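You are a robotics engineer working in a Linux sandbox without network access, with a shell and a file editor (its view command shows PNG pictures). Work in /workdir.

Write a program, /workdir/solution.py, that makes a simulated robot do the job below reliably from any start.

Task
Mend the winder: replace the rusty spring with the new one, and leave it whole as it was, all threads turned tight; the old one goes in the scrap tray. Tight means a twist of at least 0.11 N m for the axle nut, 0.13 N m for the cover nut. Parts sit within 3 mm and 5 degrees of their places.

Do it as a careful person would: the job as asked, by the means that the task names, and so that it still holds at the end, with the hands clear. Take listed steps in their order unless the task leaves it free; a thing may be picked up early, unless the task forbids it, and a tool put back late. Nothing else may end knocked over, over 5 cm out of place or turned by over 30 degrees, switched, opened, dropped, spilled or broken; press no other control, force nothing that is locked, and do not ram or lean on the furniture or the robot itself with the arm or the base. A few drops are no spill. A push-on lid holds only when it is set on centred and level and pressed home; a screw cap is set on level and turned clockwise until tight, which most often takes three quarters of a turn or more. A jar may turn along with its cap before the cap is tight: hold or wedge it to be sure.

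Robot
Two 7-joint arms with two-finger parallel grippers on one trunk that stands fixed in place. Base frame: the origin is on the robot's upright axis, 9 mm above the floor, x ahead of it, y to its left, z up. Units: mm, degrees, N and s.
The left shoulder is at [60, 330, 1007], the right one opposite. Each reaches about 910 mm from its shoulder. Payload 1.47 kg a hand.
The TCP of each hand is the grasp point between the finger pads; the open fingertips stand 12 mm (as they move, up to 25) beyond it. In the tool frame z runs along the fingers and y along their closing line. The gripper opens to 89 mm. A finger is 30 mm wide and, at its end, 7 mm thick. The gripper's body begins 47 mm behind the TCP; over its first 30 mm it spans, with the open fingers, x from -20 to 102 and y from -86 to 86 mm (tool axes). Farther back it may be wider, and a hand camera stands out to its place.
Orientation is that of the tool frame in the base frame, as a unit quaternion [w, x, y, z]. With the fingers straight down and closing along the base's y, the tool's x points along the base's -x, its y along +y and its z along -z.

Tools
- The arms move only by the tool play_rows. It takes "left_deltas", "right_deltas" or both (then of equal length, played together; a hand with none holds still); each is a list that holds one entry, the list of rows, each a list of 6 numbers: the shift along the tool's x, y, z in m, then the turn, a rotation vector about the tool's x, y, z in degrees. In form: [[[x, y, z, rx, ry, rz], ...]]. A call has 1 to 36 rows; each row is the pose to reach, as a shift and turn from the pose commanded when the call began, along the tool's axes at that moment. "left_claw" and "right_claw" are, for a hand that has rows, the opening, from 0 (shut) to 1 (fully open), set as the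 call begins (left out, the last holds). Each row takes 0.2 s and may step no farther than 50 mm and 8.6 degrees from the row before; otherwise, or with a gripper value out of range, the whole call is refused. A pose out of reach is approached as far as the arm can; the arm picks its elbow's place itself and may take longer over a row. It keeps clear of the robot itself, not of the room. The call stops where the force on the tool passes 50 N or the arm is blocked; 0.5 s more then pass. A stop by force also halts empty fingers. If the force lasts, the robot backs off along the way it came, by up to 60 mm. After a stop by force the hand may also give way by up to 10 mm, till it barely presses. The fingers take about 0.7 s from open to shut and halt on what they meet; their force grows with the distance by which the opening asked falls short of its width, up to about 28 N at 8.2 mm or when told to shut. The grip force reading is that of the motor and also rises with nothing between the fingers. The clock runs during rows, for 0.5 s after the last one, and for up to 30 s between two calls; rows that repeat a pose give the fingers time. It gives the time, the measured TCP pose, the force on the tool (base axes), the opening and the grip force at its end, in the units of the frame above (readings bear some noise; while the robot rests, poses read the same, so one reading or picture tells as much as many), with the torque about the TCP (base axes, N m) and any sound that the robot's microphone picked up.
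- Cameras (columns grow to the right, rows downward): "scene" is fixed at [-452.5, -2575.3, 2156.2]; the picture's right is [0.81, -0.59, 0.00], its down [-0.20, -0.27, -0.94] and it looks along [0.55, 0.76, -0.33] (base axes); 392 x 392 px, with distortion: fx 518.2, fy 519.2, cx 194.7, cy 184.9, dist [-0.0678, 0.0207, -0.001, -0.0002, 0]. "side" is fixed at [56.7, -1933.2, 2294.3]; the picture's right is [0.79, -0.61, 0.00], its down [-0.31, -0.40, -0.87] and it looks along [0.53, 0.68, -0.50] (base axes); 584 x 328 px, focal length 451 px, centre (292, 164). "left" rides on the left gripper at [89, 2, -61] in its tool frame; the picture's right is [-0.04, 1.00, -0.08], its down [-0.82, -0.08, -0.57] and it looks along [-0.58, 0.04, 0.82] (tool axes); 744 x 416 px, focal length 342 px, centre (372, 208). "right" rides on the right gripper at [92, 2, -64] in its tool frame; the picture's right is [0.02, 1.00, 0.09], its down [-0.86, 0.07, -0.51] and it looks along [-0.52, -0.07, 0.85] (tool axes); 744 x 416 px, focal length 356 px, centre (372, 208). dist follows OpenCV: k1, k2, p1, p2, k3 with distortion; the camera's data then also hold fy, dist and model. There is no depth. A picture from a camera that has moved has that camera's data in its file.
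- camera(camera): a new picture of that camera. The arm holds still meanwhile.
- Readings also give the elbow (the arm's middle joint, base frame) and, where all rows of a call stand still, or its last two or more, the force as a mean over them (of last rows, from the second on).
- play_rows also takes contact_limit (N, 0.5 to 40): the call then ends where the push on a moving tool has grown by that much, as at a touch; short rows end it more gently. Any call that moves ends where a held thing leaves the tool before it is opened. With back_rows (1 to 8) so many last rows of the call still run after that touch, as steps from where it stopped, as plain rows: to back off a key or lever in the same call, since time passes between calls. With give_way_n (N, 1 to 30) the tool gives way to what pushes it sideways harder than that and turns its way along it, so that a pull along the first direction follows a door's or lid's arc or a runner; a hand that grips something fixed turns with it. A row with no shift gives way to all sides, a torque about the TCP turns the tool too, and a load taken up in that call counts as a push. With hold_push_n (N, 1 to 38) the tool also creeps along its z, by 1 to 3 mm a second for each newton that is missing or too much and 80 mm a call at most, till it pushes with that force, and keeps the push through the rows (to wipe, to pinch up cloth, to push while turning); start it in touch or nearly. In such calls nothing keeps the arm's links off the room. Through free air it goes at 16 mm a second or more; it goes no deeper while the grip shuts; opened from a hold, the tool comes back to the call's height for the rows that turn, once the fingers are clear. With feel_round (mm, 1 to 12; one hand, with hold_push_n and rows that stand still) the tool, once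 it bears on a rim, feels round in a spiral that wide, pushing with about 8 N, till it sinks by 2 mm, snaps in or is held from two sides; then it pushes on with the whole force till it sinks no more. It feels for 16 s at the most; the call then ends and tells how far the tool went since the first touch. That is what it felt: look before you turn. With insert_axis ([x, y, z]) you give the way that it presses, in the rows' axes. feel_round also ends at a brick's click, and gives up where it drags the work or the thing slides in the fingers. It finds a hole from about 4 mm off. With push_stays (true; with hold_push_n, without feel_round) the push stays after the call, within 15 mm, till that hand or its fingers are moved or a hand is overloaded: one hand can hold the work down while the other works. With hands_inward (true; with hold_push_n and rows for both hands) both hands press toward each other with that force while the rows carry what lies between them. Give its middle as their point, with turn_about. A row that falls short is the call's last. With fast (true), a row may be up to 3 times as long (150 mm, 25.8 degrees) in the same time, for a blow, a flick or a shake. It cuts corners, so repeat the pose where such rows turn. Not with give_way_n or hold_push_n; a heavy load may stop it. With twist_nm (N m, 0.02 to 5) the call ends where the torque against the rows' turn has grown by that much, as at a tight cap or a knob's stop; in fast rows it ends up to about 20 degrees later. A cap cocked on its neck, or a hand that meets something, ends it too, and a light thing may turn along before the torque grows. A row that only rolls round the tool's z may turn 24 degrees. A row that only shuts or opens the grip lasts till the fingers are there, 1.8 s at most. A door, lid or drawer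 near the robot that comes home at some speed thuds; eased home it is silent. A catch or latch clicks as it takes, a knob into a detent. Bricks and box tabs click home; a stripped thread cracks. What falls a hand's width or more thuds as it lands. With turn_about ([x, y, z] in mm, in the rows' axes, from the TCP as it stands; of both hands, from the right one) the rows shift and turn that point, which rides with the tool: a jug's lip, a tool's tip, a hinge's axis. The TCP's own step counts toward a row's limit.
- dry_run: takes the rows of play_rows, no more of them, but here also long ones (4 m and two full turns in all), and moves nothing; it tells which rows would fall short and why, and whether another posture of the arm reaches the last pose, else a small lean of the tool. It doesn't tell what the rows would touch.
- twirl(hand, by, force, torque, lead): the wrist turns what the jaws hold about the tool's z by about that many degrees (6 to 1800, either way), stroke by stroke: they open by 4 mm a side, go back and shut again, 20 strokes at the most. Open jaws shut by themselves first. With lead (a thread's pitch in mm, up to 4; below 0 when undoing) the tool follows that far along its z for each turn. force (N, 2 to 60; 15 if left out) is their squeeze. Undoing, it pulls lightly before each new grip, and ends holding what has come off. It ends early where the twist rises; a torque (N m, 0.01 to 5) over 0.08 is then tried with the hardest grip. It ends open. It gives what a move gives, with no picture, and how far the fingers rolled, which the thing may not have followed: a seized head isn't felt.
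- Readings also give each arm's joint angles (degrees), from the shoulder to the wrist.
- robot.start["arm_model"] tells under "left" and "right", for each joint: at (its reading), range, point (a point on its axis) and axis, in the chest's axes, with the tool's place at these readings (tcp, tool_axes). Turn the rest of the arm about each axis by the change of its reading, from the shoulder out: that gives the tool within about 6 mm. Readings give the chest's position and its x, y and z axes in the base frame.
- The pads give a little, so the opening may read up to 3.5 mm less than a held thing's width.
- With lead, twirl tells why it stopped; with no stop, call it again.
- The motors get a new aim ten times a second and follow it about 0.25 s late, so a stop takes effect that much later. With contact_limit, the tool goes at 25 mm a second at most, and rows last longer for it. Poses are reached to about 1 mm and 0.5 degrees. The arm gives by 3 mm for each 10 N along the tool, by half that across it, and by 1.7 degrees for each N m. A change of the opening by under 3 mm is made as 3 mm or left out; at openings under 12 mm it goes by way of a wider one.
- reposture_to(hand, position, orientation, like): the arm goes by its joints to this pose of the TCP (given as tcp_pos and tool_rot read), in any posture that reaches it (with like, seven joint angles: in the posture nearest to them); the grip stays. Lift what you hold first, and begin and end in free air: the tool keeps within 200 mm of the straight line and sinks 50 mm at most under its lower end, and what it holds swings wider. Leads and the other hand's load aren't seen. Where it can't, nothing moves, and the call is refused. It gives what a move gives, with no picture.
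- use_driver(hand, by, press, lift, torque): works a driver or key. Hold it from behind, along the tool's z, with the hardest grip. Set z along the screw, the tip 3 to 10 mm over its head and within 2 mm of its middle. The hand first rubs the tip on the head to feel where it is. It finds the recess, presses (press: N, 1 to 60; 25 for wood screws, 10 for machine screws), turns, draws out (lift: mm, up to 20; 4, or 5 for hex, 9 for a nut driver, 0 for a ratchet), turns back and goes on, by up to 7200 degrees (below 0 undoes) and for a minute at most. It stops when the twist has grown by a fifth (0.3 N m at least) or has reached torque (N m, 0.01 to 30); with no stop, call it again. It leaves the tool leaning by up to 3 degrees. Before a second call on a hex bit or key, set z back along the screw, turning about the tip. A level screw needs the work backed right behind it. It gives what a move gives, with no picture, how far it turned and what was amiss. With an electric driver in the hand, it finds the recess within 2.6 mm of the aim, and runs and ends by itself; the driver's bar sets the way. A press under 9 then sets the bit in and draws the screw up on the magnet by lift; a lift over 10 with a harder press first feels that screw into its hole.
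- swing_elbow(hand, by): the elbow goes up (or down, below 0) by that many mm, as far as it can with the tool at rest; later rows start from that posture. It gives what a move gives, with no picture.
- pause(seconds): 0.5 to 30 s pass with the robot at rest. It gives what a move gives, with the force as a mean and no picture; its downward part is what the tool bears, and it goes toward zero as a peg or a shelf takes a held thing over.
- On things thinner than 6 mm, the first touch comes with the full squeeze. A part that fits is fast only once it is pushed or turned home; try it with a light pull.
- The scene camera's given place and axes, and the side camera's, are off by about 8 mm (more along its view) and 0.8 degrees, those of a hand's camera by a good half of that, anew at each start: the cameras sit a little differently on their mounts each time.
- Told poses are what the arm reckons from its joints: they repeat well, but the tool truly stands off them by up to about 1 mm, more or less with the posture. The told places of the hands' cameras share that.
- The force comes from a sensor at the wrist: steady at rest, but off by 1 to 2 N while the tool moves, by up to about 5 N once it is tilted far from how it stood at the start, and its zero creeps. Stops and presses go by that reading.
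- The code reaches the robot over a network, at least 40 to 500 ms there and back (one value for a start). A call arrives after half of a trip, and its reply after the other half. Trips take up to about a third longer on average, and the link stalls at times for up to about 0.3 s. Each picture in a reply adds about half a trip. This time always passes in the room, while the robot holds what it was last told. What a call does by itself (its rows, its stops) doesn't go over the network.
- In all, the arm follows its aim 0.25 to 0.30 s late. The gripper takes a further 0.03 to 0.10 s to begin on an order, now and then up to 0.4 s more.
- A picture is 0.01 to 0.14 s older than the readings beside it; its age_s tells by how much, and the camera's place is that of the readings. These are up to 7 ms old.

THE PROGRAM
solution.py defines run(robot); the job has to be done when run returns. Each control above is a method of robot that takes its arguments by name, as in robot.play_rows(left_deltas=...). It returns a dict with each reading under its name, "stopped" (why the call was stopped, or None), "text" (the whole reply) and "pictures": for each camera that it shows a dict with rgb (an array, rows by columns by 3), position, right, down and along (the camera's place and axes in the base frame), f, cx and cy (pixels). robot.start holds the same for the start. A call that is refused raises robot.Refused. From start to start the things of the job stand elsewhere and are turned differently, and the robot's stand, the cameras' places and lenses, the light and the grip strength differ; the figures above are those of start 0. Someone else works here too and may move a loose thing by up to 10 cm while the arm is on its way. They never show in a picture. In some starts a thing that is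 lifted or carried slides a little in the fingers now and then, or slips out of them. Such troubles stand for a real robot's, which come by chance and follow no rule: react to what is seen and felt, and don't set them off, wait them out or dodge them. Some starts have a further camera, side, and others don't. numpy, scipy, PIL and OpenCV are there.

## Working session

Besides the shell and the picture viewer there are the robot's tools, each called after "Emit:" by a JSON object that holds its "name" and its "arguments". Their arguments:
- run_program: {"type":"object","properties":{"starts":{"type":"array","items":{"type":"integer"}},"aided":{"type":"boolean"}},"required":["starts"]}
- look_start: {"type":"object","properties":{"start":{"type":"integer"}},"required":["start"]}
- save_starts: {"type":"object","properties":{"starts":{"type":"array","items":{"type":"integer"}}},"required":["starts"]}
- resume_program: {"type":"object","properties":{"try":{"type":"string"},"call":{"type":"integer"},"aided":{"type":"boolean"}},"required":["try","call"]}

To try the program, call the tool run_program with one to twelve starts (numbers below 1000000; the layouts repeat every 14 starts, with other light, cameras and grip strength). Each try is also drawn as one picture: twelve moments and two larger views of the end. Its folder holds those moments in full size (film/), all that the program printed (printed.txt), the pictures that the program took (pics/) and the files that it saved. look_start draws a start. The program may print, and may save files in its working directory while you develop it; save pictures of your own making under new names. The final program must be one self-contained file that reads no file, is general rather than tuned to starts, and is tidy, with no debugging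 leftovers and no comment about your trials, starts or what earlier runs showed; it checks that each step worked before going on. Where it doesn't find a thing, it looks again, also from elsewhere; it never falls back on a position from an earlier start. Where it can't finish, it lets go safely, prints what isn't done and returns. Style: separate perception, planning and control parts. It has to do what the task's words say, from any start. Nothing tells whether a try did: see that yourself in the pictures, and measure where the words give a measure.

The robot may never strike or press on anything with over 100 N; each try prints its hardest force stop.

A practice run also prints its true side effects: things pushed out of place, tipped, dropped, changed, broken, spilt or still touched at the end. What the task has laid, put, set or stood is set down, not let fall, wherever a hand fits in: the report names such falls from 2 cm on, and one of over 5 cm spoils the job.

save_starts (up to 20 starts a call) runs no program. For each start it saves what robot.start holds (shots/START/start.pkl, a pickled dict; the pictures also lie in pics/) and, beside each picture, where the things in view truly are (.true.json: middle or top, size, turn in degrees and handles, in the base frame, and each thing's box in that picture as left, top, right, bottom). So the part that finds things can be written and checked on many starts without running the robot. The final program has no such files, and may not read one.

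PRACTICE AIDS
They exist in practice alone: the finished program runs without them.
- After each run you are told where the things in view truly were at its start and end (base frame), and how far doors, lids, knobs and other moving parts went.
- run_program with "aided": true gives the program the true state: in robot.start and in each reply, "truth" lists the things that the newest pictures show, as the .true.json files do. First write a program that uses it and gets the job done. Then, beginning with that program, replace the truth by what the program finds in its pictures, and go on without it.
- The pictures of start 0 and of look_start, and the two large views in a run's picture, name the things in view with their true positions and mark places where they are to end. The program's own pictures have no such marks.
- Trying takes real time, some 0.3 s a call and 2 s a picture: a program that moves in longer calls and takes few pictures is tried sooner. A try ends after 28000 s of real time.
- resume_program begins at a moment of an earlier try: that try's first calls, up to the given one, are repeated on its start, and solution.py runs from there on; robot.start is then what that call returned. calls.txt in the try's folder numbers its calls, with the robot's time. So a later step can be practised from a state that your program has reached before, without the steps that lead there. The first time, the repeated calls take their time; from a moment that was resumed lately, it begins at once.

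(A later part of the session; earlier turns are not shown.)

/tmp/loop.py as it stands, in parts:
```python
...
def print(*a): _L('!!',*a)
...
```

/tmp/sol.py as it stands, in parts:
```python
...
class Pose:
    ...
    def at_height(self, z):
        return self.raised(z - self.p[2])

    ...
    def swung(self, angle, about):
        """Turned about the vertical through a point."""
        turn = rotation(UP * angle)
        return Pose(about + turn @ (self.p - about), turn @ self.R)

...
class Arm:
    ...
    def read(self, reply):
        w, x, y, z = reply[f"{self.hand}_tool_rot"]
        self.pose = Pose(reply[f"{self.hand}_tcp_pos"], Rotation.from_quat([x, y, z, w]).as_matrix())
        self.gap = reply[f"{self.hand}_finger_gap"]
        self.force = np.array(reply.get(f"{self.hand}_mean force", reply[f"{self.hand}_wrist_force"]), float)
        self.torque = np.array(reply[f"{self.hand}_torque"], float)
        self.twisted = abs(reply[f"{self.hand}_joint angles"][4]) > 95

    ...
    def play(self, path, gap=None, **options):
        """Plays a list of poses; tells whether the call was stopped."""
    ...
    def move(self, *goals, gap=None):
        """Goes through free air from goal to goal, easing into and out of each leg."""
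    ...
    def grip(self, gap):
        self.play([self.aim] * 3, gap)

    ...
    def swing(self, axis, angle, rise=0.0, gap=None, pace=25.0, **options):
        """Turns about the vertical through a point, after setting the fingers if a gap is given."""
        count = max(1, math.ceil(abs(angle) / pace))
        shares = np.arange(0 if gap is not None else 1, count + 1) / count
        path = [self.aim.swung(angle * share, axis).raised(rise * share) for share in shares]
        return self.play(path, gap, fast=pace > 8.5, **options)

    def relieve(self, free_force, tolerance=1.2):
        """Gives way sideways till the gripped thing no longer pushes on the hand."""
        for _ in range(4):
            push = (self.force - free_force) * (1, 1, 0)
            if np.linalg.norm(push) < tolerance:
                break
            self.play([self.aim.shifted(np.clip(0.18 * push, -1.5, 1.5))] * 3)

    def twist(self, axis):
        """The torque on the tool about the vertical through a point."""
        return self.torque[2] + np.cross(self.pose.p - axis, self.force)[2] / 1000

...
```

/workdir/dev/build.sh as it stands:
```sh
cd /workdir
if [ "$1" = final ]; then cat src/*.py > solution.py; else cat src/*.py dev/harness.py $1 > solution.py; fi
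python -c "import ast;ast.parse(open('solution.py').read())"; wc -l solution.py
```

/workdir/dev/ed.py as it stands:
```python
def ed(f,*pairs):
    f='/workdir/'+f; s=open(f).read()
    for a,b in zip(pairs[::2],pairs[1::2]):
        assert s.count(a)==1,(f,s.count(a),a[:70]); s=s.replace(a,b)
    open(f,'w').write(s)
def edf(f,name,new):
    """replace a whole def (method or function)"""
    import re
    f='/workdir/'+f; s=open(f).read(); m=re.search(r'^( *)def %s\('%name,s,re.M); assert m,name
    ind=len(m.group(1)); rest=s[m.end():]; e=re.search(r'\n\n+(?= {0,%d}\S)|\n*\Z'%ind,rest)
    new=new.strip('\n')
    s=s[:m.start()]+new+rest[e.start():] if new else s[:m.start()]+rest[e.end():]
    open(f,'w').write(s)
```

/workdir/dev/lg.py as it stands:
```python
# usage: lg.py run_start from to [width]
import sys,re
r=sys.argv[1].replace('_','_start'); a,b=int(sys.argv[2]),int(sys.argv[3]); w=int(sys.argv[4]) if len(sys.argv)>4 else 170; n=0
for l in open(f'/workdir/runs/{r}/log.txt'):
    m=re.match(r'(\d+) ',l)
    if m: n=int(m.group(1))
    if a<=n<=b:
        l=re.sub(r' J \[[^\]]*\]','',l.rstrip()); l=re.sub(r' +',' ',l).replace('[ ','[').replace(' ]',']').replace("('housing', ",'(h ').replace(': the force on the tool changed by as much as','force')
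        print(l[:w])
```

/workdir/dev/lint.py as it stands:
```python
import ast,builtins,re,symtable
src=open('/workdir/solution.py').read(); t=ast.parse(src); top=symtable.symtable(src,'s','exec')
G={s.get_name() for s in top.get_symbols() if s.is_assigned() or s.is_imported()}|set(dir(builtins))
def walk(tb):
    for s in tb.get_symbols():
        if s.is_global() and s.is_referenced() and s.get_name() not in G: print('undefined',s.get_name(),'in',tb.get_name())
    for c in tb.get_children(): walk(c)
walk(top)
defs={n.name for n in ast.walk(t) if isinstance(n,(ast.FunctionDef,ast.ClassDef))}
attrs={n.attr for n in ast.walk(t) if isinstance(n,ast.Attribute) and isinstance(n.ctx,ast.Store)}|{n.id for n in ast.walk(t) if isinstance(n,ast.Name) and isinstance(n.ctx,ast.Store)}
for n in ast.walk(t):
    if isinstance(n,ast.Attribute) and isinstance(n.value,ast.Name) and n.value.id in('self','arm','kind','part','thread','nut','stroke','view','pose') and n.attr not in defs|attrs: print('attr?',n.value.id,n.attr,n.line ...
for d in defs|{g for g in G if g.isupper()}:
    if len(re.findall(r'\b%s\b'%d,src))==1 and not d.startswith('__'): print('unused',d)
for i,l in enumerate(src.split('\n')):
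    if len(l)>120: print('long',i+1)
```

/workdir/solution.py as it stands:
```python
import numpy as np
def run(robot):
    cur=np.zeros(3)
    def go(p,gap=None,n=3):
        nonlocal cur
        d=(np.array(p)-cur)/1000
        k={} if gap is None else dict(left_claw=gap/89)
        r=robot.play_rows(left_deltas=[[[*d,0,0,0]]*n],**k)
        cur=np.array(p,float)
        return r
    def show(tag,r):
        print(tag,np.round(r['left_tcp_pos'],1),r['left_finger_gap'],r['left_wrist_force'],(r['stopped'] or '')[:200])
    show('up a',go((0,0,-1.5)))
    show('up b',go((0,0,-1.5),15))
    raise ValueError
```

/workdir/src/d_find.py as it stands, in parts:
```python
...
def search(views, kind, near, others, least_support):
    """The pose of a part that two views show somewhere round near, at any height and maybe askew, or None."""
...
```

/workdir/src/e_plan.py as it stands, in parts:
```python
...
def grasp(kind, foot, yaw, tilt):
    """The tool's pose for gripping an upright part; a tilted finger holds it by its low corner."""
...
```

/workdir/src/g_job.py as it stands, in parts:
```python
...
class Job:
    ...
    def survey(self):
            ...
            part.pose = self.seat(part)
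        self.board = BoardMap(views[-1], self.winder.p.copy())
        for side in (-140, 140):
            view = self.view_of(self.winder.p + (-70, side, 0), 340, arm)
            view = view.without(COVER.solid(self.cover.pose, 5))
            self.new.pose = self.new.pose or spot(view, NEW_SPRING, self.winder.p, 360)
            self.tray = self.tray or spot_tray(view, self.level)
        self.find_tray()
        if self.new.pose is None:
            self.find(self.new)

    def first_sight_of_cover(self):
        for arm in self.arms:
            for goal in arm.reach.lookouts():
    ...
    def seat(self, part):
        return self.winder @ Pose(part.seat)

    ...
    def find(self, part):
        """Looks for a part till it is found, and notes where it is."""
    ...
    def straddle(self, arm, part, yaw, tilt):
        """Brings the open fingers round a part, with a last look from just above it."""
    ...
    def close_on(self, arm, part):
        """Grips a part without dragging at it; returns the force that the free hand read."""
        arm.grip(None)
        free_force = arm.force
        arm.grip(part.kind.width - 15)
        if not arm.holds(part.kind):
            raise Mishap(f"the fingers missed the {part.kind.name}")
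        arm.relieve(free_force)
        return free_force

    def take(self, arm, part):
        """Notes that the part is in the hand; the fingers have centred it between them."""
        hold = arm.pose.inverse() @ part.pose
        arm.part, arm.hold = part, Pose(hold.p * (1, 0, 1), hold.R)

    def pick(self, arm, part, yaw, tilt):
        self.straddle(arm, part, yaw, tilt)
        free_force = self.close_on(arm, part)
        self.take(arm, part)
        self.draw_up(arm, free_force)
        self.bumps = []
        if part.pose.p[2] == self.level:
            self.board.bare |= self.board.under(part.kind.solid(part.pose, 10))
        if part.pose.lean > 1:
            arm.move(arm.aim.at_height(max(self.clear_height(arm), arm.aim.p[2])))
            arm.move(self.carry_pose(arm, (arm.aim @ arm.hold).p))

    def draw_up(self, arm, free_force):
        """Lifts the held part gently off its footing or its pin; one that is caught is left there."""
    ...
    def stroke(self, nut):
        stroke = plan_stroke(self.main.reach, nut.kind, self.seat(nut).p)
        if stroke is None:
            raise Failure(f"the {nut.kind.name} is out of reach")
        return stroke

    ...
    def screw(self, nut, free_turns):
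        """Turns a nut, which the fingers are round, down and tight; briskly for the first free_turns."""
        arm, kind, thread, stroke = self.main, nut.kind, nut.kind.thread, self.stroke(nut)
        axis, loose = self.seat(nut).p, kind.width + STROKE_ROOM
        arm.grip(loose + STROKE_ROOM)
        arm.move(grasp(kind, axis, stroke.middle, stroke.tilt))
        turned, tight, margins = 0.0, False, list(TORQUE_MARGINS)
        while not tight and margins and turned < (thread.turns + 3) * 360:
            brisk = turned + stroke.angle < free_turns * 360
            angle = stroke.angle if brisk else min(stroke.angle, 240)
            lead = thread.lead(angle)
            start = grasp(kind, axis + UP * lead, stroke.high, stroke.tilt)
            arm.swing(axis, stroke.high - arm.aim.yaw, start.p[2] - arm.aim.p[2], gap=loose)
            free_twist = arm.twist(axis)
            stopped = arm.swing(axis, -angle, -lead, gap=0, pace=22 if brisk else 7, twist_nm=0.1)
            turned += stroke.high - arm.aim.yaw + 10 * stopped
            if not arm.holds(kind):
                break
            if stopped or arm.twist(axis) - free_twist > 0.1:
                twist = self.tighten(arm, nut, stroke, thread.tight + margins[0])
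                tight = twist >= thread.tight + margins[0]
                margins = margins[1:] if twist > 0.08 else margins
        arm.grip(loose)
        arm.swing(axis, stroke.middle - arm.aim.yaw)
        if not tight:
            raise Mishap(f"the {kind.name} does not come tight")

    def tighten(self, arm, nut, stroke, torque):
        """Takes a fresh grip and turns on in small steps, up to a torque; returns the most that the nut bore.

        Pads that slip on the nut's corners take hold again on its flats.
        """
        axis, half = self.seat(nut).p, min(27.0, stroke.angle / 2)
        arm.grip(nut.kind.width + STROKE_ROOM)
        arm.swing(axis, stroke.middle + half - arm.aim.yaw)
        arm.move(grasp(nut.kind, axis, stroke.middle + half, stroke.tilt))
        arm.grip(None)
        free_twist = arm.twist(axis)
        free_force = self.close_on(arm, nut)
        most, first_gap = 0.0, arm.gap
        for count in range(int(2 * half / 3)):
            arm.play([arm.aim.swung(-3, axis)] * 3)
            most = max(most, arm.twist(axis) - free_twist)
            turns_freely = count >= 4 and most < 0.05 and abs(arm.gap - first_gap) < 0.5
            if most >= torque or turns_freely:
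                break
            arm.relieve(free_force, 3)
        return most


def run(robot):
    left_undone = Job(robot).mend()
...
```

```bash
cd /workdir && grep -n '^##' runs/028_start203/log.txt; grep -n 'STROKE_ROOM =\|FINGER_ROOM =' src/*.py; python dev/lg.py 028_203 440 640 110 | grep -v '^ ' | awk '{$2="";$3="";print}' | cut -c1-100 | sed 's/<install//; s/<screw//' | head -150
```

```text
3:## 0 find the winder call 0 t 0 cpu 0
26:## 1 take off the cover nut call 17 t 29.2 cpu 1
64:## 2 take off the cover nut call 51 t 114.6 cpu 1
143:## 3 take off the cover call 126 t 263.4 cpu 2
160:## 4 take off the axle nut call 139 t 289.1 cpu 2
199:## 5 take off the reel call 174 t 380.5 cpu 2
216:## 6 take off the rusty spring call 187 t 403.7 cpu 2
233:## 7 lay the rusty spring in the scrap tray call 200 t 428.8 cpu 2
265:## 8 fit the new spring call 222 t 471.4 cpu 3
316:## 9 fit the reel call 256 t 537.8 cpu 4
345:## 10 fit the axle nut call 274 t 565.3 cpu 4
408:## 11 fit the cover call 326 t 695.5 cpu 4
435:## 12 fit the cover nut call 344 t 726.2 cpu 5
688:## 13 fit the cover nut call 586 t 1118.1 cpu 6
src/e_plan.py:6:FINGER_ROOM = 4.5  # between an open finger and the part
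src/e_plan.py:7:STROKE_ROOM = 7.5  # how far the fingers open to go back round a nut
440   tighten<put_on [752.7 9.5 811.9] y-12.7 l24.7 g19.7 F [-1.6 0.6 0.4] Tz-0.04
441   swing<put_on [752.7 7.1 810.2] y30.2 l24.9 g26.9 F [-0.3 0.5 -0.5] Tz-0.05
442   swing<put_on [755.8 12.2 811.5] y-79.9 l24.8 g19.9 F [-2. 0.1 0.2] Tz0.06
443   grip<tighten [756. 12.2 811.5] y-79.9 l24.8 g26.9 F [-1.6 0.4 0.1] Tz0.06
444   swing<tighten [752.7 8.4 811.9] y2.1 l25.1 g26.9 F [-1. 0.2 0.5] Tz-0.04
445   move<tighten [752.9 8.7 811.9] y2.2 l25.0 g26.9 F [-1.2 0.4 0.2] Tz-0.05
446   grip<tighten [752.9 8.7 812.] y2.2 l25.0 g26.9 F [-1.1 0.5 0.2] Tz-0.05
447   grip<close_on<tighten [752.9 8.7 812.] y2.2 l25.0 g26.9 F [-1.1 0.5 0.2] Tz-0.05
448   grip<close_on<tighten [752.9 8.7 812.] y2.2 l25.0 g19.9 F [-1. 0.4 0.3] Tz-0.05
449   tighten<put_on [752.9 8.9 812.] y-0.8 l25.0 g19.9 F [-0.9 0.4 0.4] Tz-0.04
450   tighten<put_on [753.1 9.2 811.8] y-3.5 l25.0 g19.9 F [-0.8 0.3 -0.1] Tz-0.05
451   tighten<put_on [753.1 9.4 811.8] y-6.8 l24.9 g19.9 F [-1.2 0. 0.] Tz-0.04
452   tighten<put_on [753.1 9.5 811.8] y-9.8 l24.9 g19.9 F [-1.1 -0.1 0.3] Tz-0.04
453   tighten<put_on [753.1 9.7 811.8] y-13.0 l24.9 g19.9 F [-1.8 0.5 0.1] Tz-0.02
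454   swing<put_on [753.3 6.2 812.3] y30.4 l24.8 g26.9 F [-1. 0.1 0.1] Tz-0.05
455   swing<put_on [755.9 12.5 811.5] y-79.5 l24.6 g19.9 F [-3. 1.3 -0.1] Tz0.10
456   grip<tighten [755.9 12.6 811.5] y-79.6 l25.0 g26.9 F [-2. 0.5 -0.1] Tz0.09
457   swing<tighten [753.1 9.6 811.1] y2.2 l24.8 g26.9 F [-1. 0.4 0.1] Tz-0.06
458   move<tighten [752.6 8.3 812.2] y2.2 l24.8 g26.9 F [-1.1 0.4 0.1] Tz-0.05
459   grip<tighten [752.7 8.5 811.9] y2.2 l24.8 g26.9 F [-1. 0.4 0.1] Tz-0.06
460   grip<close_on<tighten [752.7 8.4 811.9] y2.2 l24.8 g26.9 F [-1. 0.3 0.1] Tz-0.05
461   grip<close_on<tighten [752.7 8.4 811.9] y2.1 l25.0 g19.7 F [-1. 0.3 0.1] Tz-0.04
462   tighten<put_on [752.7 8.6 811.9] y-0.7 l25.0 g19.7 F [-0.9 0.8 -0.] Tz-0.06
463   tighten<put_on [752.7 8.8 811.9] y-3.7 l25.0 g19.7 F [-0.6 0.5 0.1] Tz-0.04
464   tighten<put_on [752.7 9.4 811.9] y-6.8 l24.9 g19.7 F [-1.2 0.5 0.] Tz-0.07
465   tighten<put_on [752.7 9.5 811.9] y-9.8 l24.9 g19.7 F [-1.2 0.3 0.2] Tz-0.05
466   tighten<put_on [752.7 9.7 811.9] y-12.8 l24.9 g19.7 F [-1.6 0.4 0.2] Tz-0.03
467   swing<put_on [753.1 5.8 812.4] y30.1 l24.7 g26.4 F [-0.8 -0.2 0.] Tz-0.05
468   swing<put_on [755.6 12. 811.5] y-79.9 l24.8 g18.7 F [-2.6 0.6 0.7] Tz0.08
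469   grip<tighten [755.8 12. 811.5] y-79.8 l24.9 g26.9 F [-1.1 0.2 -0.3] Tz0.06
470   swing<tighten [753.2 9.6 812.2] y2.5 l25.0 g26.9 F [-0.4 -0.2 0.5] Tz-0.03
471   move<tighten [752.5 9.1 811.7] y2.3 l24.9 g26.9 F [-0.9 0.2 0.] Tz-0.04
472   grip<tighten [752.5 9.1 811.7] y2.3 l24.9 g26.9 F [-0.8 0.2 -0.] Tz-0.04
473   grip<close_on<tighten [752.5 9.1 811.7] y2.3 l24.9 g26.9 F [-0.8 0.2 -0.] Tz-0.05
474   grip<close_on<tighten [752.5 9. 811.7] y2.3 l24.9 g19.2 F [-0.8 -0. 0.] Tz-0.04
475   tighten<put_on [752.5 9.2 811.7] y-0.7 l24.8 g19.2 F [-1.4 0.2 0.] Tz-0.03
476   tighten<put_on [752.5 9.4 811.7] y-3.6 l25.0 g19.2 F [-1.1 0.5 0.2] Tz-0.05
477   tighten<put_on [752.5 9.6 811.7] y-6.6 l24.9 g19.2 F [-1.2 0.1 0.2] Tz-0.04
478   tighten<put_on [752.5 9.7 811.4] y-9.9 l24.9 g19.2 F [-0.8 0.2 0.2] Tz-0.07
479   tighten<put_on [752.5 9.9 811.4] y-12.9 l25.0 g18.7 F [-1.1 0.7 0.1] Tz-0.05
480   tighten<put_on [752.5 10. 811.3] y-15.8 l24.9 g18.7 F [-0.8 0.4 -0.] Tz-0.04
481   tighten<put_on [752.5 10.2 811.3] y-18.8 l24.9 g18.7 F [-1.2 0.2 0.2] Tz-0.01
482   tighten<put_on [752.6 10.4 811.5] y-21.8 l24.9 g18.7 F [-1.4 0.1 0.] Tz0.00
483   tighten<put_on [752.6 10.6 811.5] y-25.0 l24.9 g18.7 F [-1.4 0.3 0.4] Tz0.00
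484   tighten<put_on [752.7 10.8 811.5] y-27.7 l24.9 g18.7 F [-1.7 0.5 0.2] Tz-0.01
485   tighten<put_on [753.2 11. 811.4] y-30.5 l24.8 g18.7 F [-2.5 0.7 0.3] Tz0.02
486   tighten<put_on [753.2 11.3 811.4] y-33.7 l25.1 g18.7 F [-1.5 0.5 0.] Tz-0.01
487   tighten<put_on [753.6 11.2 811.5] y-36.8 l25.1 g18.7 F [-1.8 -0.8 0.1] Tz0.00
488   tighten<put_on [753.7 11.5 811.5] y-39.7 l25.1 g18.7 F [-2.2 -0.6 -0.1] Tz0.00
489   tighten<put_on [753.8 11.6 811.4] y-42.6 l25.1 g18.7 F [-1.6 0. 0.3] Tz0.03
490   tighten<put_on [753.9 11.7 811.4] y-45.5 l25.1 g18.7 F [-1.6 0.1 0.1] Tz0.02
491   tighten<put_on [753.9 11.7 811.4] y-48.6 l25.1 g18.7 F [-1.4 0.6 0.3] Tz0.01
492   tighten<put_on [754.1 11.8 811.4] y-51.7 l25.1 g18.7 F [-1.6 0.4 0.3] Tz0.03
493   swing<put_on [753.3 7.6 812.8] y30.3 l24.8 g26.9 F [0.1 0.7 0.] Tz-0.05
494   swing<put_on [756.1 12.6 812.] y-79.7 l24.8 g19.7 F [-2.3 0.9 0.1] Tz0.03
495   swing<put_on [754.2 8. 813.9] y30.5 l24.9 g26.4 F [-0.7 0.6 1.4] Tz-0.08
496   swing<put_on [755.2 12.8 811.6] y-79.6 l25.1 g18.7 F [-1.2 -1.4 1.] Tz0.08
497   grip<tighten [755.8 13.2 811.9] y-79.6 l25.1 g26.9 F [-1.2 0. 0.1] Tz0.04
498   swing<tighten [753.5 10.7 811.8] y2.5 l25.0 g26.9 F [-0.6 0.4 0.3] Tz-0.06
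499   move<tighten [752.9 9.4 811.8] y2.4 l25.0 g26.9 F [-0.6 0.6 0.2] Tz-0.07
500   grip<tighten [752.9 9.3 811.8] y2.4 l25.0 g26.9 F [-0.6 0.5 0.2] Tz-0.07
501   grip<close_on<tighten [752.9 9.3 811.8] y2.4 l25.0 g26.9 F [-0.6 0.5 0.2] Tz-0.06
502   grip<close_on<tighten [752.9 9.1 811.8] y2.6 l25.0 g18.7 F [-0.6 0.4 0.3] Tz-0.06
503   tighten<put_on [752.9 9.3 811.8] y-0.9 l25.0 g18.7 F [-0.7 0.3 0.] Tz-0.07
504   tighten<put_on [752.9 9.3 811.8] y-3.6 l24.9 g18.7 F [-0.5 0. 0.3] Tz-0.06
505   tighten<put_on [752.9 9.4 811.8] y-6.5 l24.9 g18.7 F [-1.1 -0.2 0.3] Tz-0.02
506   tighten<put_on [752.9 9.6 811.7] y-9.8 l25.0 g18.7 F [-0.8 0.2 0.4] Tz-0.05
507   tighten<put_on [752.9 9.7 811.7] y-12.9 l24.9 g18.7 F [-0.7 -0.1 0.2] Tz-0.02
508   tighten<put_on [752.9 9.8 811.7] y-15.6 l24.9 g18.7 F [-0.9 0. 0.3] Tz-0.03
509   tighten<put_on [753. 9.9 811.7] y-18.7 l24.9 g18.7 F [-1.2 0.3 0.3] Tz-0.05
510   tighten<put_on [753. 10. 811.7] y-21.4 l24.9 g18.7 F [-1.2 0.6 0.5] Tz-0.05
511   tighten<put_on [753.4 10.6 811.8] y-24.7 l24.9 g18.7 F [-1.1 -0.3 -0.] Tz-0.03
512   tighten<put_on [753.5 10.8 811.7] y-27.9 l24.8 g18.7 F [-1.1 0.1 0.4] Tz0.00
513   tighten<put_on [753.3 10.8 811.7] y-30.6 l25.4 g18.7 F [-1.3 0.3 0.5] Tz0.00
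514   tighten<put_on [753.2 10.7 811.7] y-33.5 l25.3 g18.7 F [-1.3 -0.2 0.4] Tz-0.01
515   tighten<put_on [753.9 11.4 811.4] y-36.7 l25.3 g18.7 F [-1.4 -0.2 0.3] Tz-0.04
516   tighten<put_on [754.1 11.6 811.4] y-39.7 l25.3 g18.7 F [-1.2 0.1 0.5] Tz-0.01
517   tighten<put_on [754. 11.6 811.4] y-42.5 l25.3 g18.7 F [-1.2 0.1 0.3] Tz-0.01
518   tighten<put_on [754.1 11.7 811.4] y-45.5 l25.3 g18.7 F [-1.9 0.3 0.] Tz0.00
519   tighten<put_on [754.1 11.9 811.5] y-48.9 l25.3 g18.7 F [-1.7 -0.6 0.1] Tz0.02
520   tighten<put_on [754.5 12.1 811.5] y-51.7 l25.4 g18.7 F [-2. -0.9 0.4] Tz0.03
521   swing<put_on [754. 7.6 813.3] y30.5 l24.9 g26.9 F [-0.1 0.1 0.2] Tz-0.05
522   swing<put_on [755.3 12.6 811.3] y-79.8 l24.9 g19.7 F [-2.5 1.5 0.4] Tz0.04
523   swing<put_on [753.6 8.7 812.1] y30.3 l25.0 g26.4 F [-0.2 0.3 0.] Tz-0.05
524   swing<put_on [755.7 12.1 811.6] y-79.9 l25.0 g18.7 F [-1.9 0.7 0.3] Tz0.06
525   grip<tighten [756.1 12.6 811.5] y-79.9 l25.0 g26.9 F [-1.2 0.2 0.3] Tz0.04
526   swing<tighten [753.1 10.3 812.9] y1.9 l25.0 g26.9 F [-0.6 0.5 0.5] Tz-0.06
527   move<tighten [752.5 9.3 811.6] y1.9 l25.0 g26.9 F [-0.8 0.6 0.4] Tz-0.08
528   grip<tighten [752.6 9.4 811.8] y1.9 l25.0 g26.9 F [-0.9 0.6 0.4] Tz-0.07
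529   grip<close_on<tighten [752.6 9.4 811.8] y1.9 l25.0 g26.9 F [-0.9 0.6 0.5] Tz-0.08
530   grip<close_on<tighten [752.5 9.2 811.8] y1.9 l25.0 g19.2 F [-0.9 0.4 0.4] Tz-0.06
531   tighten<put_on [752.5 9.4 811.8] y-0.9 l25.0 g19.2 F [-1.2 0.2 0.3] Tz-0.08
532   tighten<put_on [752.5 9.6 811.8] y-3.8 l25.0 g19.2 F [-1. 0.9 0.4] Tz-0.07
533   tighten<put_on [752.6 9.8 811.8] y-6.8 l25.0 g19.2 F [-0.6 0.6 0.4] Tz-0.08
534   tighten<put_on [752.4 9.9 811.8] y-9.7 l25.0 g19.2 F [-1.2 0.7 0.5] Tz-0.06
535   tighten<put_on [752.4 9.8 811.8] y-12.8 l25.0 g19.2 F [-1.1 0.2 0.2] Tz-0.06
536   swing<put_on [752.5 6.9 812.4] y30.0 l24.9 g27.1 F [-1. 0.6 -0.1] Tz-0.09
537   swing<put_on [755.7 12.7 812.2] y-79.9 l25.3 g19.2 F [-2.2 0.7 1.3] Tz0.03
538   grip<tighten [756.1 12.9 812.2] y-80.0 l25.3 g27.1 F [-0.9 0.6 0.1] Tz0.02
539   swing<tighten [752.3 8.5 811.1] y2.4 l25.0 g27.1 F [-1.6 -0.3 0.2] Tz-0.04
540   move<tighten [753.1 9.2 811.9] y2.3 l25.0 g27.1 F [-0.9 0.5 0.4] Tz-0.06
541   grip<tighten [753.1 9.2 811.9] y2.3 l25.0 g27.1 F [-0.9 0.5 0.3] Tz-0.06
542   grip<close_on<tighten [753.1 9.2 811.9] y2.3 l25.0 g27.1 F [-0.9 0.5 0.3] Tz-0.06
543   grip<close_on<tighten [753.1 9.2 812.] y2.3 l25.0 g19.7 F [-0.8 0.5 0.2] Tz-0.07
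544   tighten<put_on [753. 9.1 812.] y-0.7 l25.0 g19.7 F [-0.9 0.3 0.2] Tz-0.04
545   tighten<put_on [753.1 9.3 811.9] y-4.0 l25.0 g19.7 F [-1.1 0.6 0.3] Tz-0.07
546   tighten<put_on [753.1 9.5 811.9] y-6.7 l25.0 g19.7 F [-0.5 0.1 0.7] Tz-0.06
547   tighten<put_on [753.1 9.6 811.9] y-9.6 l25.1 g19.7 F [-1.1 0.3 0.] Tz-0.08
548   tighten<put_on [753.1 9.7 811.9] y-12.7 l25.0 g19.7 F [-0.9 0.2 0.2] Tz-0.05
549   swing<put_on [753.3 7.4 812.1] y30.4 l24.9 g26.9 F [-0.1 0.2 -0.1] Tz-0.03
550   swing<put_on [755.6 12.4 811.7] y-79.7 l25.3 g19.7 F [-0.8 -0.4 0.2] Tz0.06
551   swing<put_on [753.3 7.2 812.] y30.2 l24.9 g26.9 F [-0.7 0.8 0.7] Tz-0.07
552   swing<put_on [756.1 12.7 811.2] y-79.9 l25.1 g18.5 F [-2.2 1.5 0.1] Tz0.02
553   grip<tighten [756.1 12.6 811.2] y-79.9 l25.1 g26.9 F [-1.4 1. -0.] Tz0.05
554   swing<tighten [752.3 9.1 811.5] y2.4 l25.2 g26.9 F [-1.3 0.2 0.4] Tz-0.06
555   move<tighten [752.2 8.7 811.7] y2.3 l25.2 g26.9 F [-0.9 0.5 0.4] Tz-0.07
556   grip<tighten [752.2 8.7 811.7] y2.3 l25.2 g26.9 F [-0.9 0.5 0.4] Tz-0.07
557   grip<close_on<tighten [752.2 8.7 811.7] y2.3 l25.2 g26.9 F [-0.9 0.5 0.4] Tz-0.07
558   grip<close_on<tighten [752.2 8.7 811.8] y2.3 l25.2 g19.2 F [-0.9 0.5 0.3] Tz-0.06
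559   tighten<put_on [752.2 8.9 811.8] y-0.7 l25.2 g19.2 F [-0.4 0.5 0.2] Tz-0.09
560   tighten<put_on [752.2 9.1 811.7] y-3.4 l25.2 g19.2 F [-0.6 0.8 0.2] Tz-0.08
561   tighten<put_on [752.2 9.3 811.7] y-6.7 l25.3 g19.2 F [-0.6 0.2 0.3] Tz-0.08
562   tighten<put_on [752.3 9.5 811.7] y-9.4 l25.2 g19.2 F [-1.4 0.3 0.3] Tz-0.04
563   tighten<put_on [752.2 9.6 811.7] y-12.8 l25.3 g19.2 F [-0.7 0.1 0.2] Tz-0.06
564   swing<put_on [753.2 6.4 811.7] y30.5 l25.0 g27.1 F [-0.4 0.3 0.1] Tz-0.07
565   swing<put_on [755.1 12.4 811.8] y-79.9 l25.0 g19.2 F [-1.7 1.8 0.1] Tz0.02
566   swing<put_on [752.5 6.1 811.4] y30.4 l24.8 g27.1 F [-0.5 0.7 -0.3] Tz-0.09
567   swing<put_on [755.4 12.1 811.4] y-79.6 l25.0 g19.7 F [-1.4 0.4 -0.2] Tz0.02 STOP 17 : th
568   grip<tighten [755.4 12.1 811.4] y-79.6 l25.0 g26.9 F [-1.1 0.6 -0.3] Tz0.03
569   swing<tighten [754.1 11.4 812.5] y2.2 l25.1 g26.9 F [-0.1 1.1 0.3] Tz-0.09
570   move<tighten [752.7 8.3 812.] y2.0 l25.0 g26.9 F [-0.7 0.4 0.] Tz-0.06
571   grip<tighten [752.7 8.4 812.1] y2.0 l25.0 g26.9 F [-0.8 0.5 0.1] Tz-0.06
572   grip<close_on<tighten [752.7 8.3 812.] y2.0 l25.0 g26.9 F [-0.7 0.5 0.1] Tz-0.06
573   grip<close_on<tighten [752.8 8.4 812.] y1.9 l25.0 g19.2 F [-0.7 0.5 0.2] Tz-0.08
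574   tighten<put_on [752.7 8.4 812.] y-0.8 l25.0 g18.7 F [-0.7 0.3 0.3] Tz-0.04
575   tighten<put_on [752.8 8.8 812.] y-3.9 l25.0 g18.7 F [-1.2 -0.9 0.5] Tz0.04
576   tighten<put_on [753.1 9. 811.9] y-6.7 l25.0 g18.7 F [-0.9 0. 0.5] Tz-0.02
577   tighten<put_on [753.1 9.1 811.9] y-9.6 l25.0 g18.5 F [-1.1 -0.2 0.1] Tz0.04
578   tighten<put_on [753.1 9.2 811.9] y-12.6 l25.0 g18.5 F [-0.9 -0.4 0.1] Tz0.04
579   tighten<put_on [753.2 9.4 811.9] y-15.8 l24.9 g18.5 F [-1. -0.4 0.2] Tz0.09
580   tighten<put_on [752.8 9.7 811.6] y-18.7 l25.0 g18.5 F [-1.4 -0.1 0.3] Tz0.09
581   tighten<put_on [752.9 9.8 811.6] y-21.6 l25.0 g18.5 F [-1.4 -0. 0.5] Tz0.10
582   tighten<put_on [753. 9.9 811.6] y-24.4 l25.0 g18.5 F [-1.5 0.1 0.4] Tz0.15
583   grip<put_on [753.2 10.2 811.6] y-25.0 l25.1 g26.9 F [-1.4 0.6 0.2] Tz-0.05
584   swing<put_on [753.2 10.2 811.7] y-25.0 l25.1 g26.9 F [-1.5 0.7 0.2] Tz-0.04
585   move<go<view_of [712.3 140. 912.1] y-17.4 l19.9 g88.8 F [-0.9 0.5 0.] Tz-0.04
586   view_of<check_home (h [708.0, 66.0, 767.0], -84.0, 0)
##   the cover nut call 586 t 1118.1 cpu 6
587   move<go<view_of [551.4 192.4 883.8] y-17.4 l20.1 g88.8 F [-0.5 0.6 0.5] Tz-0.05
588   view_of<find (h [708.0, 66.0, 767.0], -84.0, 0)
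```

```bash
cd /workdir && grep -n '^def \|^class ' src/d_find.py && python - <<'EOF'
import re
s=open('/workdir/src/d_find.py').read()
for n in ('round_marks','spot','measure'):
    m=re.search(r'^def %s\(.*?(?=^def |^class |^@|\Z)'%n,s,re.S|re.M); print(m.group(0))
EOF
grep -n 'new spring' runs/028_start204/log.txt | cut -c1-200
```

```text
4:def mount_from_fingers(view):
16:def mount_from_cover(views, mount, cover):
28:def tints(colours):
34:def board_tint(view):
44:class TopView:
70:def best_of(sightings, support, visible):
75:def spot_cover(view):
91:def tray_mask(view):
95:def shows_tray(view, pose):
102:def spot_tray(view, level):
116:def round_marks(view, kind, near, span, others=(), slack=0.0):
150:def spot(view, kind, near, span, others=()):
161:def measure(view, kind, guess):
176:def is_overturned(view, kind, guess):
188:def specks(view, near, span):
199:def triangulate(views, marks, level):
212:def fit_toppled(views, kind, middle):
233:def search_toppled(views, kind, near, others, least_support):
241:def search(views, kind, near, others, least_support):
270:def measure_rise(view, kind, seat):
278:def measure_held(view, kind, expected):
294:def measure_winder(view, winder, closed):
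307:class BoardMap:
def round_marks(view, kind, near, span, others=(), slack=0.0):
    """Where the round face of a part that stands within span of near seems to be, as (score, point).

    others are the middles of the faces of other parts, which are passed over. slack is
    the share by which the face may look larger, smaller or oval.
    """
    inner, outer, height = kind.face
    cell = 0.6 if span < 80 else 1.0
    top = TopView(view, near + UP * height, span + outer + 2, cell)
    dx, dy = (cv2.Sobel(top.colours, cv2.CV_32F, *order) / (8 * cell) for order in ((1, 0), (0, 1)))
    xx, yy, xy = (dx * dx).sum(2), (dy * dy).sum(2), (dx * dy).sum(2)
    weight = top.seen / (xx + yy + 30)

    steps = np.arange(-round(1.2 * outer / cell), round(1.2 * outer / cell) + 1) * cell
    x, y = np.meshgrid(steps, steps)
    radius, angle = np.hypot(x, y), np.arctan2(y, x)
    rims = sum(np.exp(-((radius - edge) / (0.7 + slack * edge)) ** 2) / math.sqrt(edge) for edge in (inner, outer))
    rims /= rims.sum()
    roundness = (cv2.filter2D((xx - yy) * weight, -1, rims * np.cos(2 * angle))
                 + cv2.filter2D(2 * xy * weight, -1, rims * np.sin(2 * angle)))
    face = (radius > min(inner + 1, outer / 2)) & (radius < outer - 1)
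    share = cv2.filter2D(top.seen.astype(np.float32), -1, face / face.sum())
    tint = cv2.filter2D(top.tints * top.seen[..., None], -1, face / face.sum()) / (share[..., None] + 1e-3)
    roundness *= ((tint > kind.tint[0]) & (tint < kind.tint[1])).all(2) & (apart(top.points, near) <= span)
    for other in others:
        roundness *= apart(top.points, view.on_level(view.project(other), near[2] + height)) > min(outer, 15)

    marks = []
    while len(marks) < 5 and roundness.max() > 0.2 - 2 * slack:
        marks.append((roundness.max(), top.points[np.unravel_index(roundness.argmax(), roundness.shape)]))
        roundness *= apart(top.points, marks[-1][1]) > 2.5 + 5 * slack * outer
    return marks



def spot(view, kind, near, span, others=()):
    """The pose of a part that stands upright at about the height of near and within span of it, or None."""
    view = view.without_fingers()
    if kind is COVER:
        pose = spot_cover(view)
        return pose if pose is not None and np.linalg.norm(pose.p - near) <= span else None
    spread = (2, 2, 0 if kind.thread else 4, 0, 0, 0)  # a nut is too small for its size to tell its height
    return best_of([fit_pose([view], kind.outline, Pose(point - UP * kind.face[2]), spread, (4, 3, 2, 2))
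                    for _, point in round_marks(view, kind, near, span, others)], 0.65, 0.6)



def measure(view, kind, guess):
    """The exact pose of a part whose height is known and whose place is nearly, or None."""
    view = view.without_fingers()
    if kind is COVER or guess.lean > 1:
        tip = 3 if guess.lean > 1 else 0
        spread = (3, 3, 1, tip, tip, 2 if kind is COVER else 0)
        return best_of([fit_pose([view], kind.outline, guess, spread, (9, 6, 4, 2.5, 2))], 0.55, 0.4)
    pose = spot(view, kind, guess.p, 10)
    if pose is None:
        return None
    face = UP * kind.face[2]
    start = Pose(view.on_level(view.project(pose.p + face), guess.p[2] + face[2]) - face)
    return fit_pose([view], kind.outline, start, (1, 1, 0, 0, 0, 0), (3, 2, 2)).pose



18:   = spot360 z742 new spring [767.6  15.  729.3] y0.0 l0.0 true [766.  14. 742.] y176 tilt 0 ERR [  1.6   1.  -12.7]
244:## 8 fit the new spring call 201 t 447.4 cpu 3
247:   = spot8 z729 new spring [764.8  16.7 731. ] y0.0 l0.0 true [766.  14. 742.] y176 tilt 0 ERR [ -1.2   2.7 -11. ]
253:   = spot10 z729 new spring [763.4  19.7 725. ] y0.0 l0.0 true [766.  14. 742.] y176 tilt 0 ERR [ -2.6   5.7 -17. ]
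254:   = measure new spring [764.1  18.4 729.3] y0.0 l0.0 true [766.  14. 742.] y176 tilt 0 ERR [ -1.9   4.4 -12.7]
257:!! While trying to fit the new spring: a finger met something beside the new spring.
264:   = search new spring [766.5  14.  741.3] y0.0 l0.0 true [766.  14. 742.] y176 tilt 0 ERR [ 0.5  0.  -0.7]
270:   = spot10 z742 new spring [766.8  14.3 742.1] y0.0 l0.0 true [766.  14. 742.] y176 tilt 0 ERR [0.8 0.3 0.1]
271:   = measure new spring [766.8  14.3 742.1] y0.0 l0.0 true [766.  14. 742.] y176 tilt 0 ERR [0.8 0.3 0.1]
277:   spot new spring [680.2   7.5 742.1]
284:   = spot8 z742 new spring [679.9   7.3 741.3] y0.0 l0.0 true [680.   7. 742.] y133 tilt 0 ERR [-0.1  0.3 -0.7]
288:   = spot10 z742 new spring [679.7   7.2 741.8] y0.0 l0.0 true [680.   7. 742.] y133 tilt 0 ERR [-0.3  0.2 -0.2]
289:   = measure new spring [679.9   7.2 742.1] y0.0 l0.0 true [680.   7. 742.] y133 tilt 0 ERR [-0.1  0.2  0.1]
297:   = held new spring [736.6 157.8 801.7] y0.1 l0.2 true [737. 158. 802.] y133 tilt 0 ERR [-0.4 -0.2 -0.3]
298:   =   expected new spring [736.6 157.8 802.3] y0.1 l0.2 true [737. 158. 802.] y133 tilt 0 ERR [-0.4 -0.2  0.3]
308:   = rise -0.6 new spring [736.9 157.7 745.4] y-93.7 l0.0 true [738. 157. 746.] y133 tilt 0 ERR [-1.1  0.7 -0.6]
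```

```bash
cd /workdir && cp -r src /tmp/src_before_ctx && python - <<'EOF'
import sys; sys.path.insert(0,'dev')
from ed import *
ed('src/g_job.py',
"""        if self.new.pose is None:
            self.find(self.new)
""","""        if self.new.pose is None:
            self.find(self.new)
        else:
            self.new.pose = self.new.pose.at_height(self.level)
""",
"""        self.straddle(arm, part, yaw, tilt)
        free_force = self.close_on(arm, part)
        self.take(arm, part)
        self.draw_up(arm, free_force)
""","""        self.straddle(arm, part, yaw, tilt)
        arm.grip(part.kind.width + 3.5)  # from close by the fingers meet it softly
        free_force = self.close_on(arm, part)
        self.take(arm, part)
        self.draw_up(arm, free_force)
""",
"""            free_twist = arm.twist(axis)
            stopped = arm.swing(axis, -angle, -lead, gap=0, pace=22 if brisk else 7, twist_nm=0.1)
""","""            stopped = arm.swing(axis, -angle, -lead, gap=0, pace=22 if brisk else 7, twist_nm=0.1)
""",
"""            if stopped or arm.twist(axis) - free_twist > 0.1:
""","""            loaded = arm.twist(axis)
            arm.grip(loose)
            if stopped or loaded - arm.twist(axis) > 0.08:
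""")
edf('src/g_job.py','tighten','''
    def tighten(self, arm, nut, stroke, torque):
        """Takes a fresh grip and turns on in small steps, up to a torque; returns the most that the nut bore.

        Pads that slip on the nut's corners take hold again on its flats.
        """
        axis, half = self.seat(nut).p, min(27.0, stroke.angle / 2)
        yaws, free_twists = stroke.middle + np.array([-half, 0, half]), []
        for yaw in yaws:  # the sensor's zero changes with the hand's pose
            arm.swing(axis, yaw - arm.aim.yaw)
            arm.move(grasp(nut.kind, axis, yaw, stroke.tilt))
            arm.grip(None)
            free_twists.append(arm.twist(axis))
        free_force = self.close_on(arm, nut)
        most, first_gap = 0.0, arm.gap
        for count in range(int(2 * half / 3)):
            arm.play([arm.aim.swung(-3, axis)] * 3)
            most = max(most, arm.twist(axis) - np.interp(arm.aim.yaw, yaws, free_twists))
            turns_freely = count >= 4 and most < 0.05 and abs(arm.gap - first_gap) < 0.5
            if most >= torque or turns_freely:
                break
            arm.relieve(free_force, 3)
        return most
''')
EOF
sed -n 1,120p src/e_plan.py
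```

```text
# ======================================================================================
# Planning
# ======================================================================================

TILTS = (0, 15, 20, 25, 30, 35, 40, 45)
FINGER_ROOM = 4.5  # between an open finger and the part
STROKE_ROOM = 7.5  # how far the fingers open to go back round a nut
HAND_BODY = ((-22, 115), (-86, 86), (-120, -47))


def tool_axes(yaw, tilt):
    """Fingers down with the camera toward yaw, their tips leaning that way by tilt."""
    return rotation(UP * yaw) @ rotation((0, -tilt, 0)) @ np.diag([1.0, -1.0, -1.0])


def grasp(kind, foot, yaw, tilt):
    """The tool's pose for gripping an upright part; a tilted finger holds it by its low corner."""
    sin, cos = math.sin(math.radians(tilt)), math.cos(math.radians(tilt))
    behind = min(15 * cos, 3 * cos / max(sin, 1e-6))
    corner = Pose.level(foot, yaw) @ (-behind, 0, kind.tips - sin)
    axes = tool_axes(yaw, tilt)
    return Pose(corner - axes @ (-15, 0, fingertip(kind.width)), axes)


def grasp_askew(kind, pose, yaw, tilt):
    """The same grip on a part that may lean."""
    return Pose(pose.p, tipping(pose.axis)) @ grasp(kind, (0, 0, 0), yaw, tilt)


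def poke(point, yaw, tilt):
    """The tool's pose that has the lowest part of its shut fingertips on a point."""
    axes = tool_axes(yaw, tilt)
    return Pose(point - axes @ (-15 * (tilt > 0), 0, fingertip(0)), axes)


class Reach:
    """Where an arm can put its tool."""
    ARM, HAND, WRIST_OFFSET = 640.0, 246.8, 76.0

    def __init__(self, shoulder):
        self.shoulder = shoulder

    def bearing(self, point):
        return heading(point - self.shoulder)

    def spare(self, tool):
        """How much of the arm's length is left at this pose; below 0 it is out of reach."""
        x, y, z = (tool @ (0, 0, -self.HAND) - self.shoulder) @ tool.R
        return self.ARM - math.hypot(z, math.hypot(x, y) - self.WRIST_OFFSET)

    def has(self, tool, lift=0.0):
        return self.spare(tool) > 0 and self.spare(tool.raised(lift)) > 0

    def suits(self, tool):
        """Whether the hand can come down to this pose, with the wrist off its stops."""
        outward = rotation(UP * self.bearing(tool.p))[:, 0]
        return abs(tool.yaw) < 150 and tool.axis[2] < -0.6 and tool.axis @ outward > -0.2 and self.has(tool, 60)

    def least_tilt(self, kind, foot, yaw, lift=60.0):
        """The least tilt at which a part can be gripped there and lifted, or None."""
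        return next((tilt for tilt in TILTS if self.has(grasp(kind, foot, yaw, tilt), lift)), None)

    def covers(self, kind, feet, tilt):
        """Which of these points of one level are in easy reach for a part held with that tilt."""
        ahead = [(self.shoulder[0] + distance, self.shoulder[1], feet[..., 2].max()) for distance in range(400, 950, 5)]
        farthest = max(foot for foot in ahead if self.has(grasp(kind, foot, 0, tilt), 60))
        return apart(feet, self.shoulder) < apart(farthest, self.shoulder) - 10

    def station(self, distance, yaw, tilt):
        """A pose just under the shoulder's height; yaw counts toward the robot's middle."""
        yaw = -math.copysign(1, self.shoulder[1]) * yaw
        return Pose(Pose.level(self.shoulder, yaw) @ (distance, 0, -30), tool_axes(yaw, tilt))

    def rest(self):
        return self.station(560, 0, 0)

    def lookouts(self):
        return [self.station(distance, yaw, 22) for distance in (620, 540, 700) for yaw in (18, 40, -5)]

    def viewpoint(self, lens, target, distance, aside=0.0, least_tilt=20):
        """A pose from which the camera, mounted at lens, looks down on the target."""
        for tilt in range(least_tilt, 61, 5):
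            axes = tool_axes(self.bearing(target) + aside, tilt)
            tool = Pose(target - axes @ (lens @ (0, -0.08 * distance, distance)), axes)
            if self.has(tool):
                return tool
        return None


@dataclass
class Stroke:
    """How a nut is turned: with this tilt, between these two yaws of the tool."""
    tilt: float
    low: float
    high: float

    @property
    def middle(self):
        return (self.low + self.high) / 2

    @property
    def angle(self):
        return self.high - self.low


def plan_stroke(reach, kind, foot):
    """The most upright grip that leaves room for a useful stroke, or None."""
    if reach.has(grasp(kind, foot, 0, 0), 30):
        return Stroke(0, -150, 150)
    bearing = reach.bearing(foot)
    for wanted, tilt in itertools.product((55, 40, 25), TILTS[1:]):
        for half in range(70, wanted - 1, -5):
            if all(reach.has(grasp(kind, foot, bearing + yaw, tilt), 20) for yaw in (-half, 0, half)):
                return Stroke(tilt, bearing - half, bearing + half)
    return None


def nearby(obstacles, point):
    distances = apart(obstacles, point)
    return obstacles[distances < distances.min() + 130]
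```

```bash
cd /workdir && python - <<'EOF'
import sys; sys.path.insert(0,'dev')
from ed import *
ed('src/g_job.py',
"""        arm.grip(part.kind.width + 3.5)  # from close by the fingers meet it softly
""","",
"""        arm.grip(part.kind.width - 15)
""","""        arm.grip(part.kind.width + 3.5)  # from close by the fingers meet it softly
        arm.grip(part.kind.width - 15)
""",
"""            arm.grip(None)
            free_twists""","""            free_twists""")
EOF
sh dev/build.sh final && python dev/lint.py; sh dev/build.sh
```

```text
1864 solution.py
unused run
1966 solution.py
```

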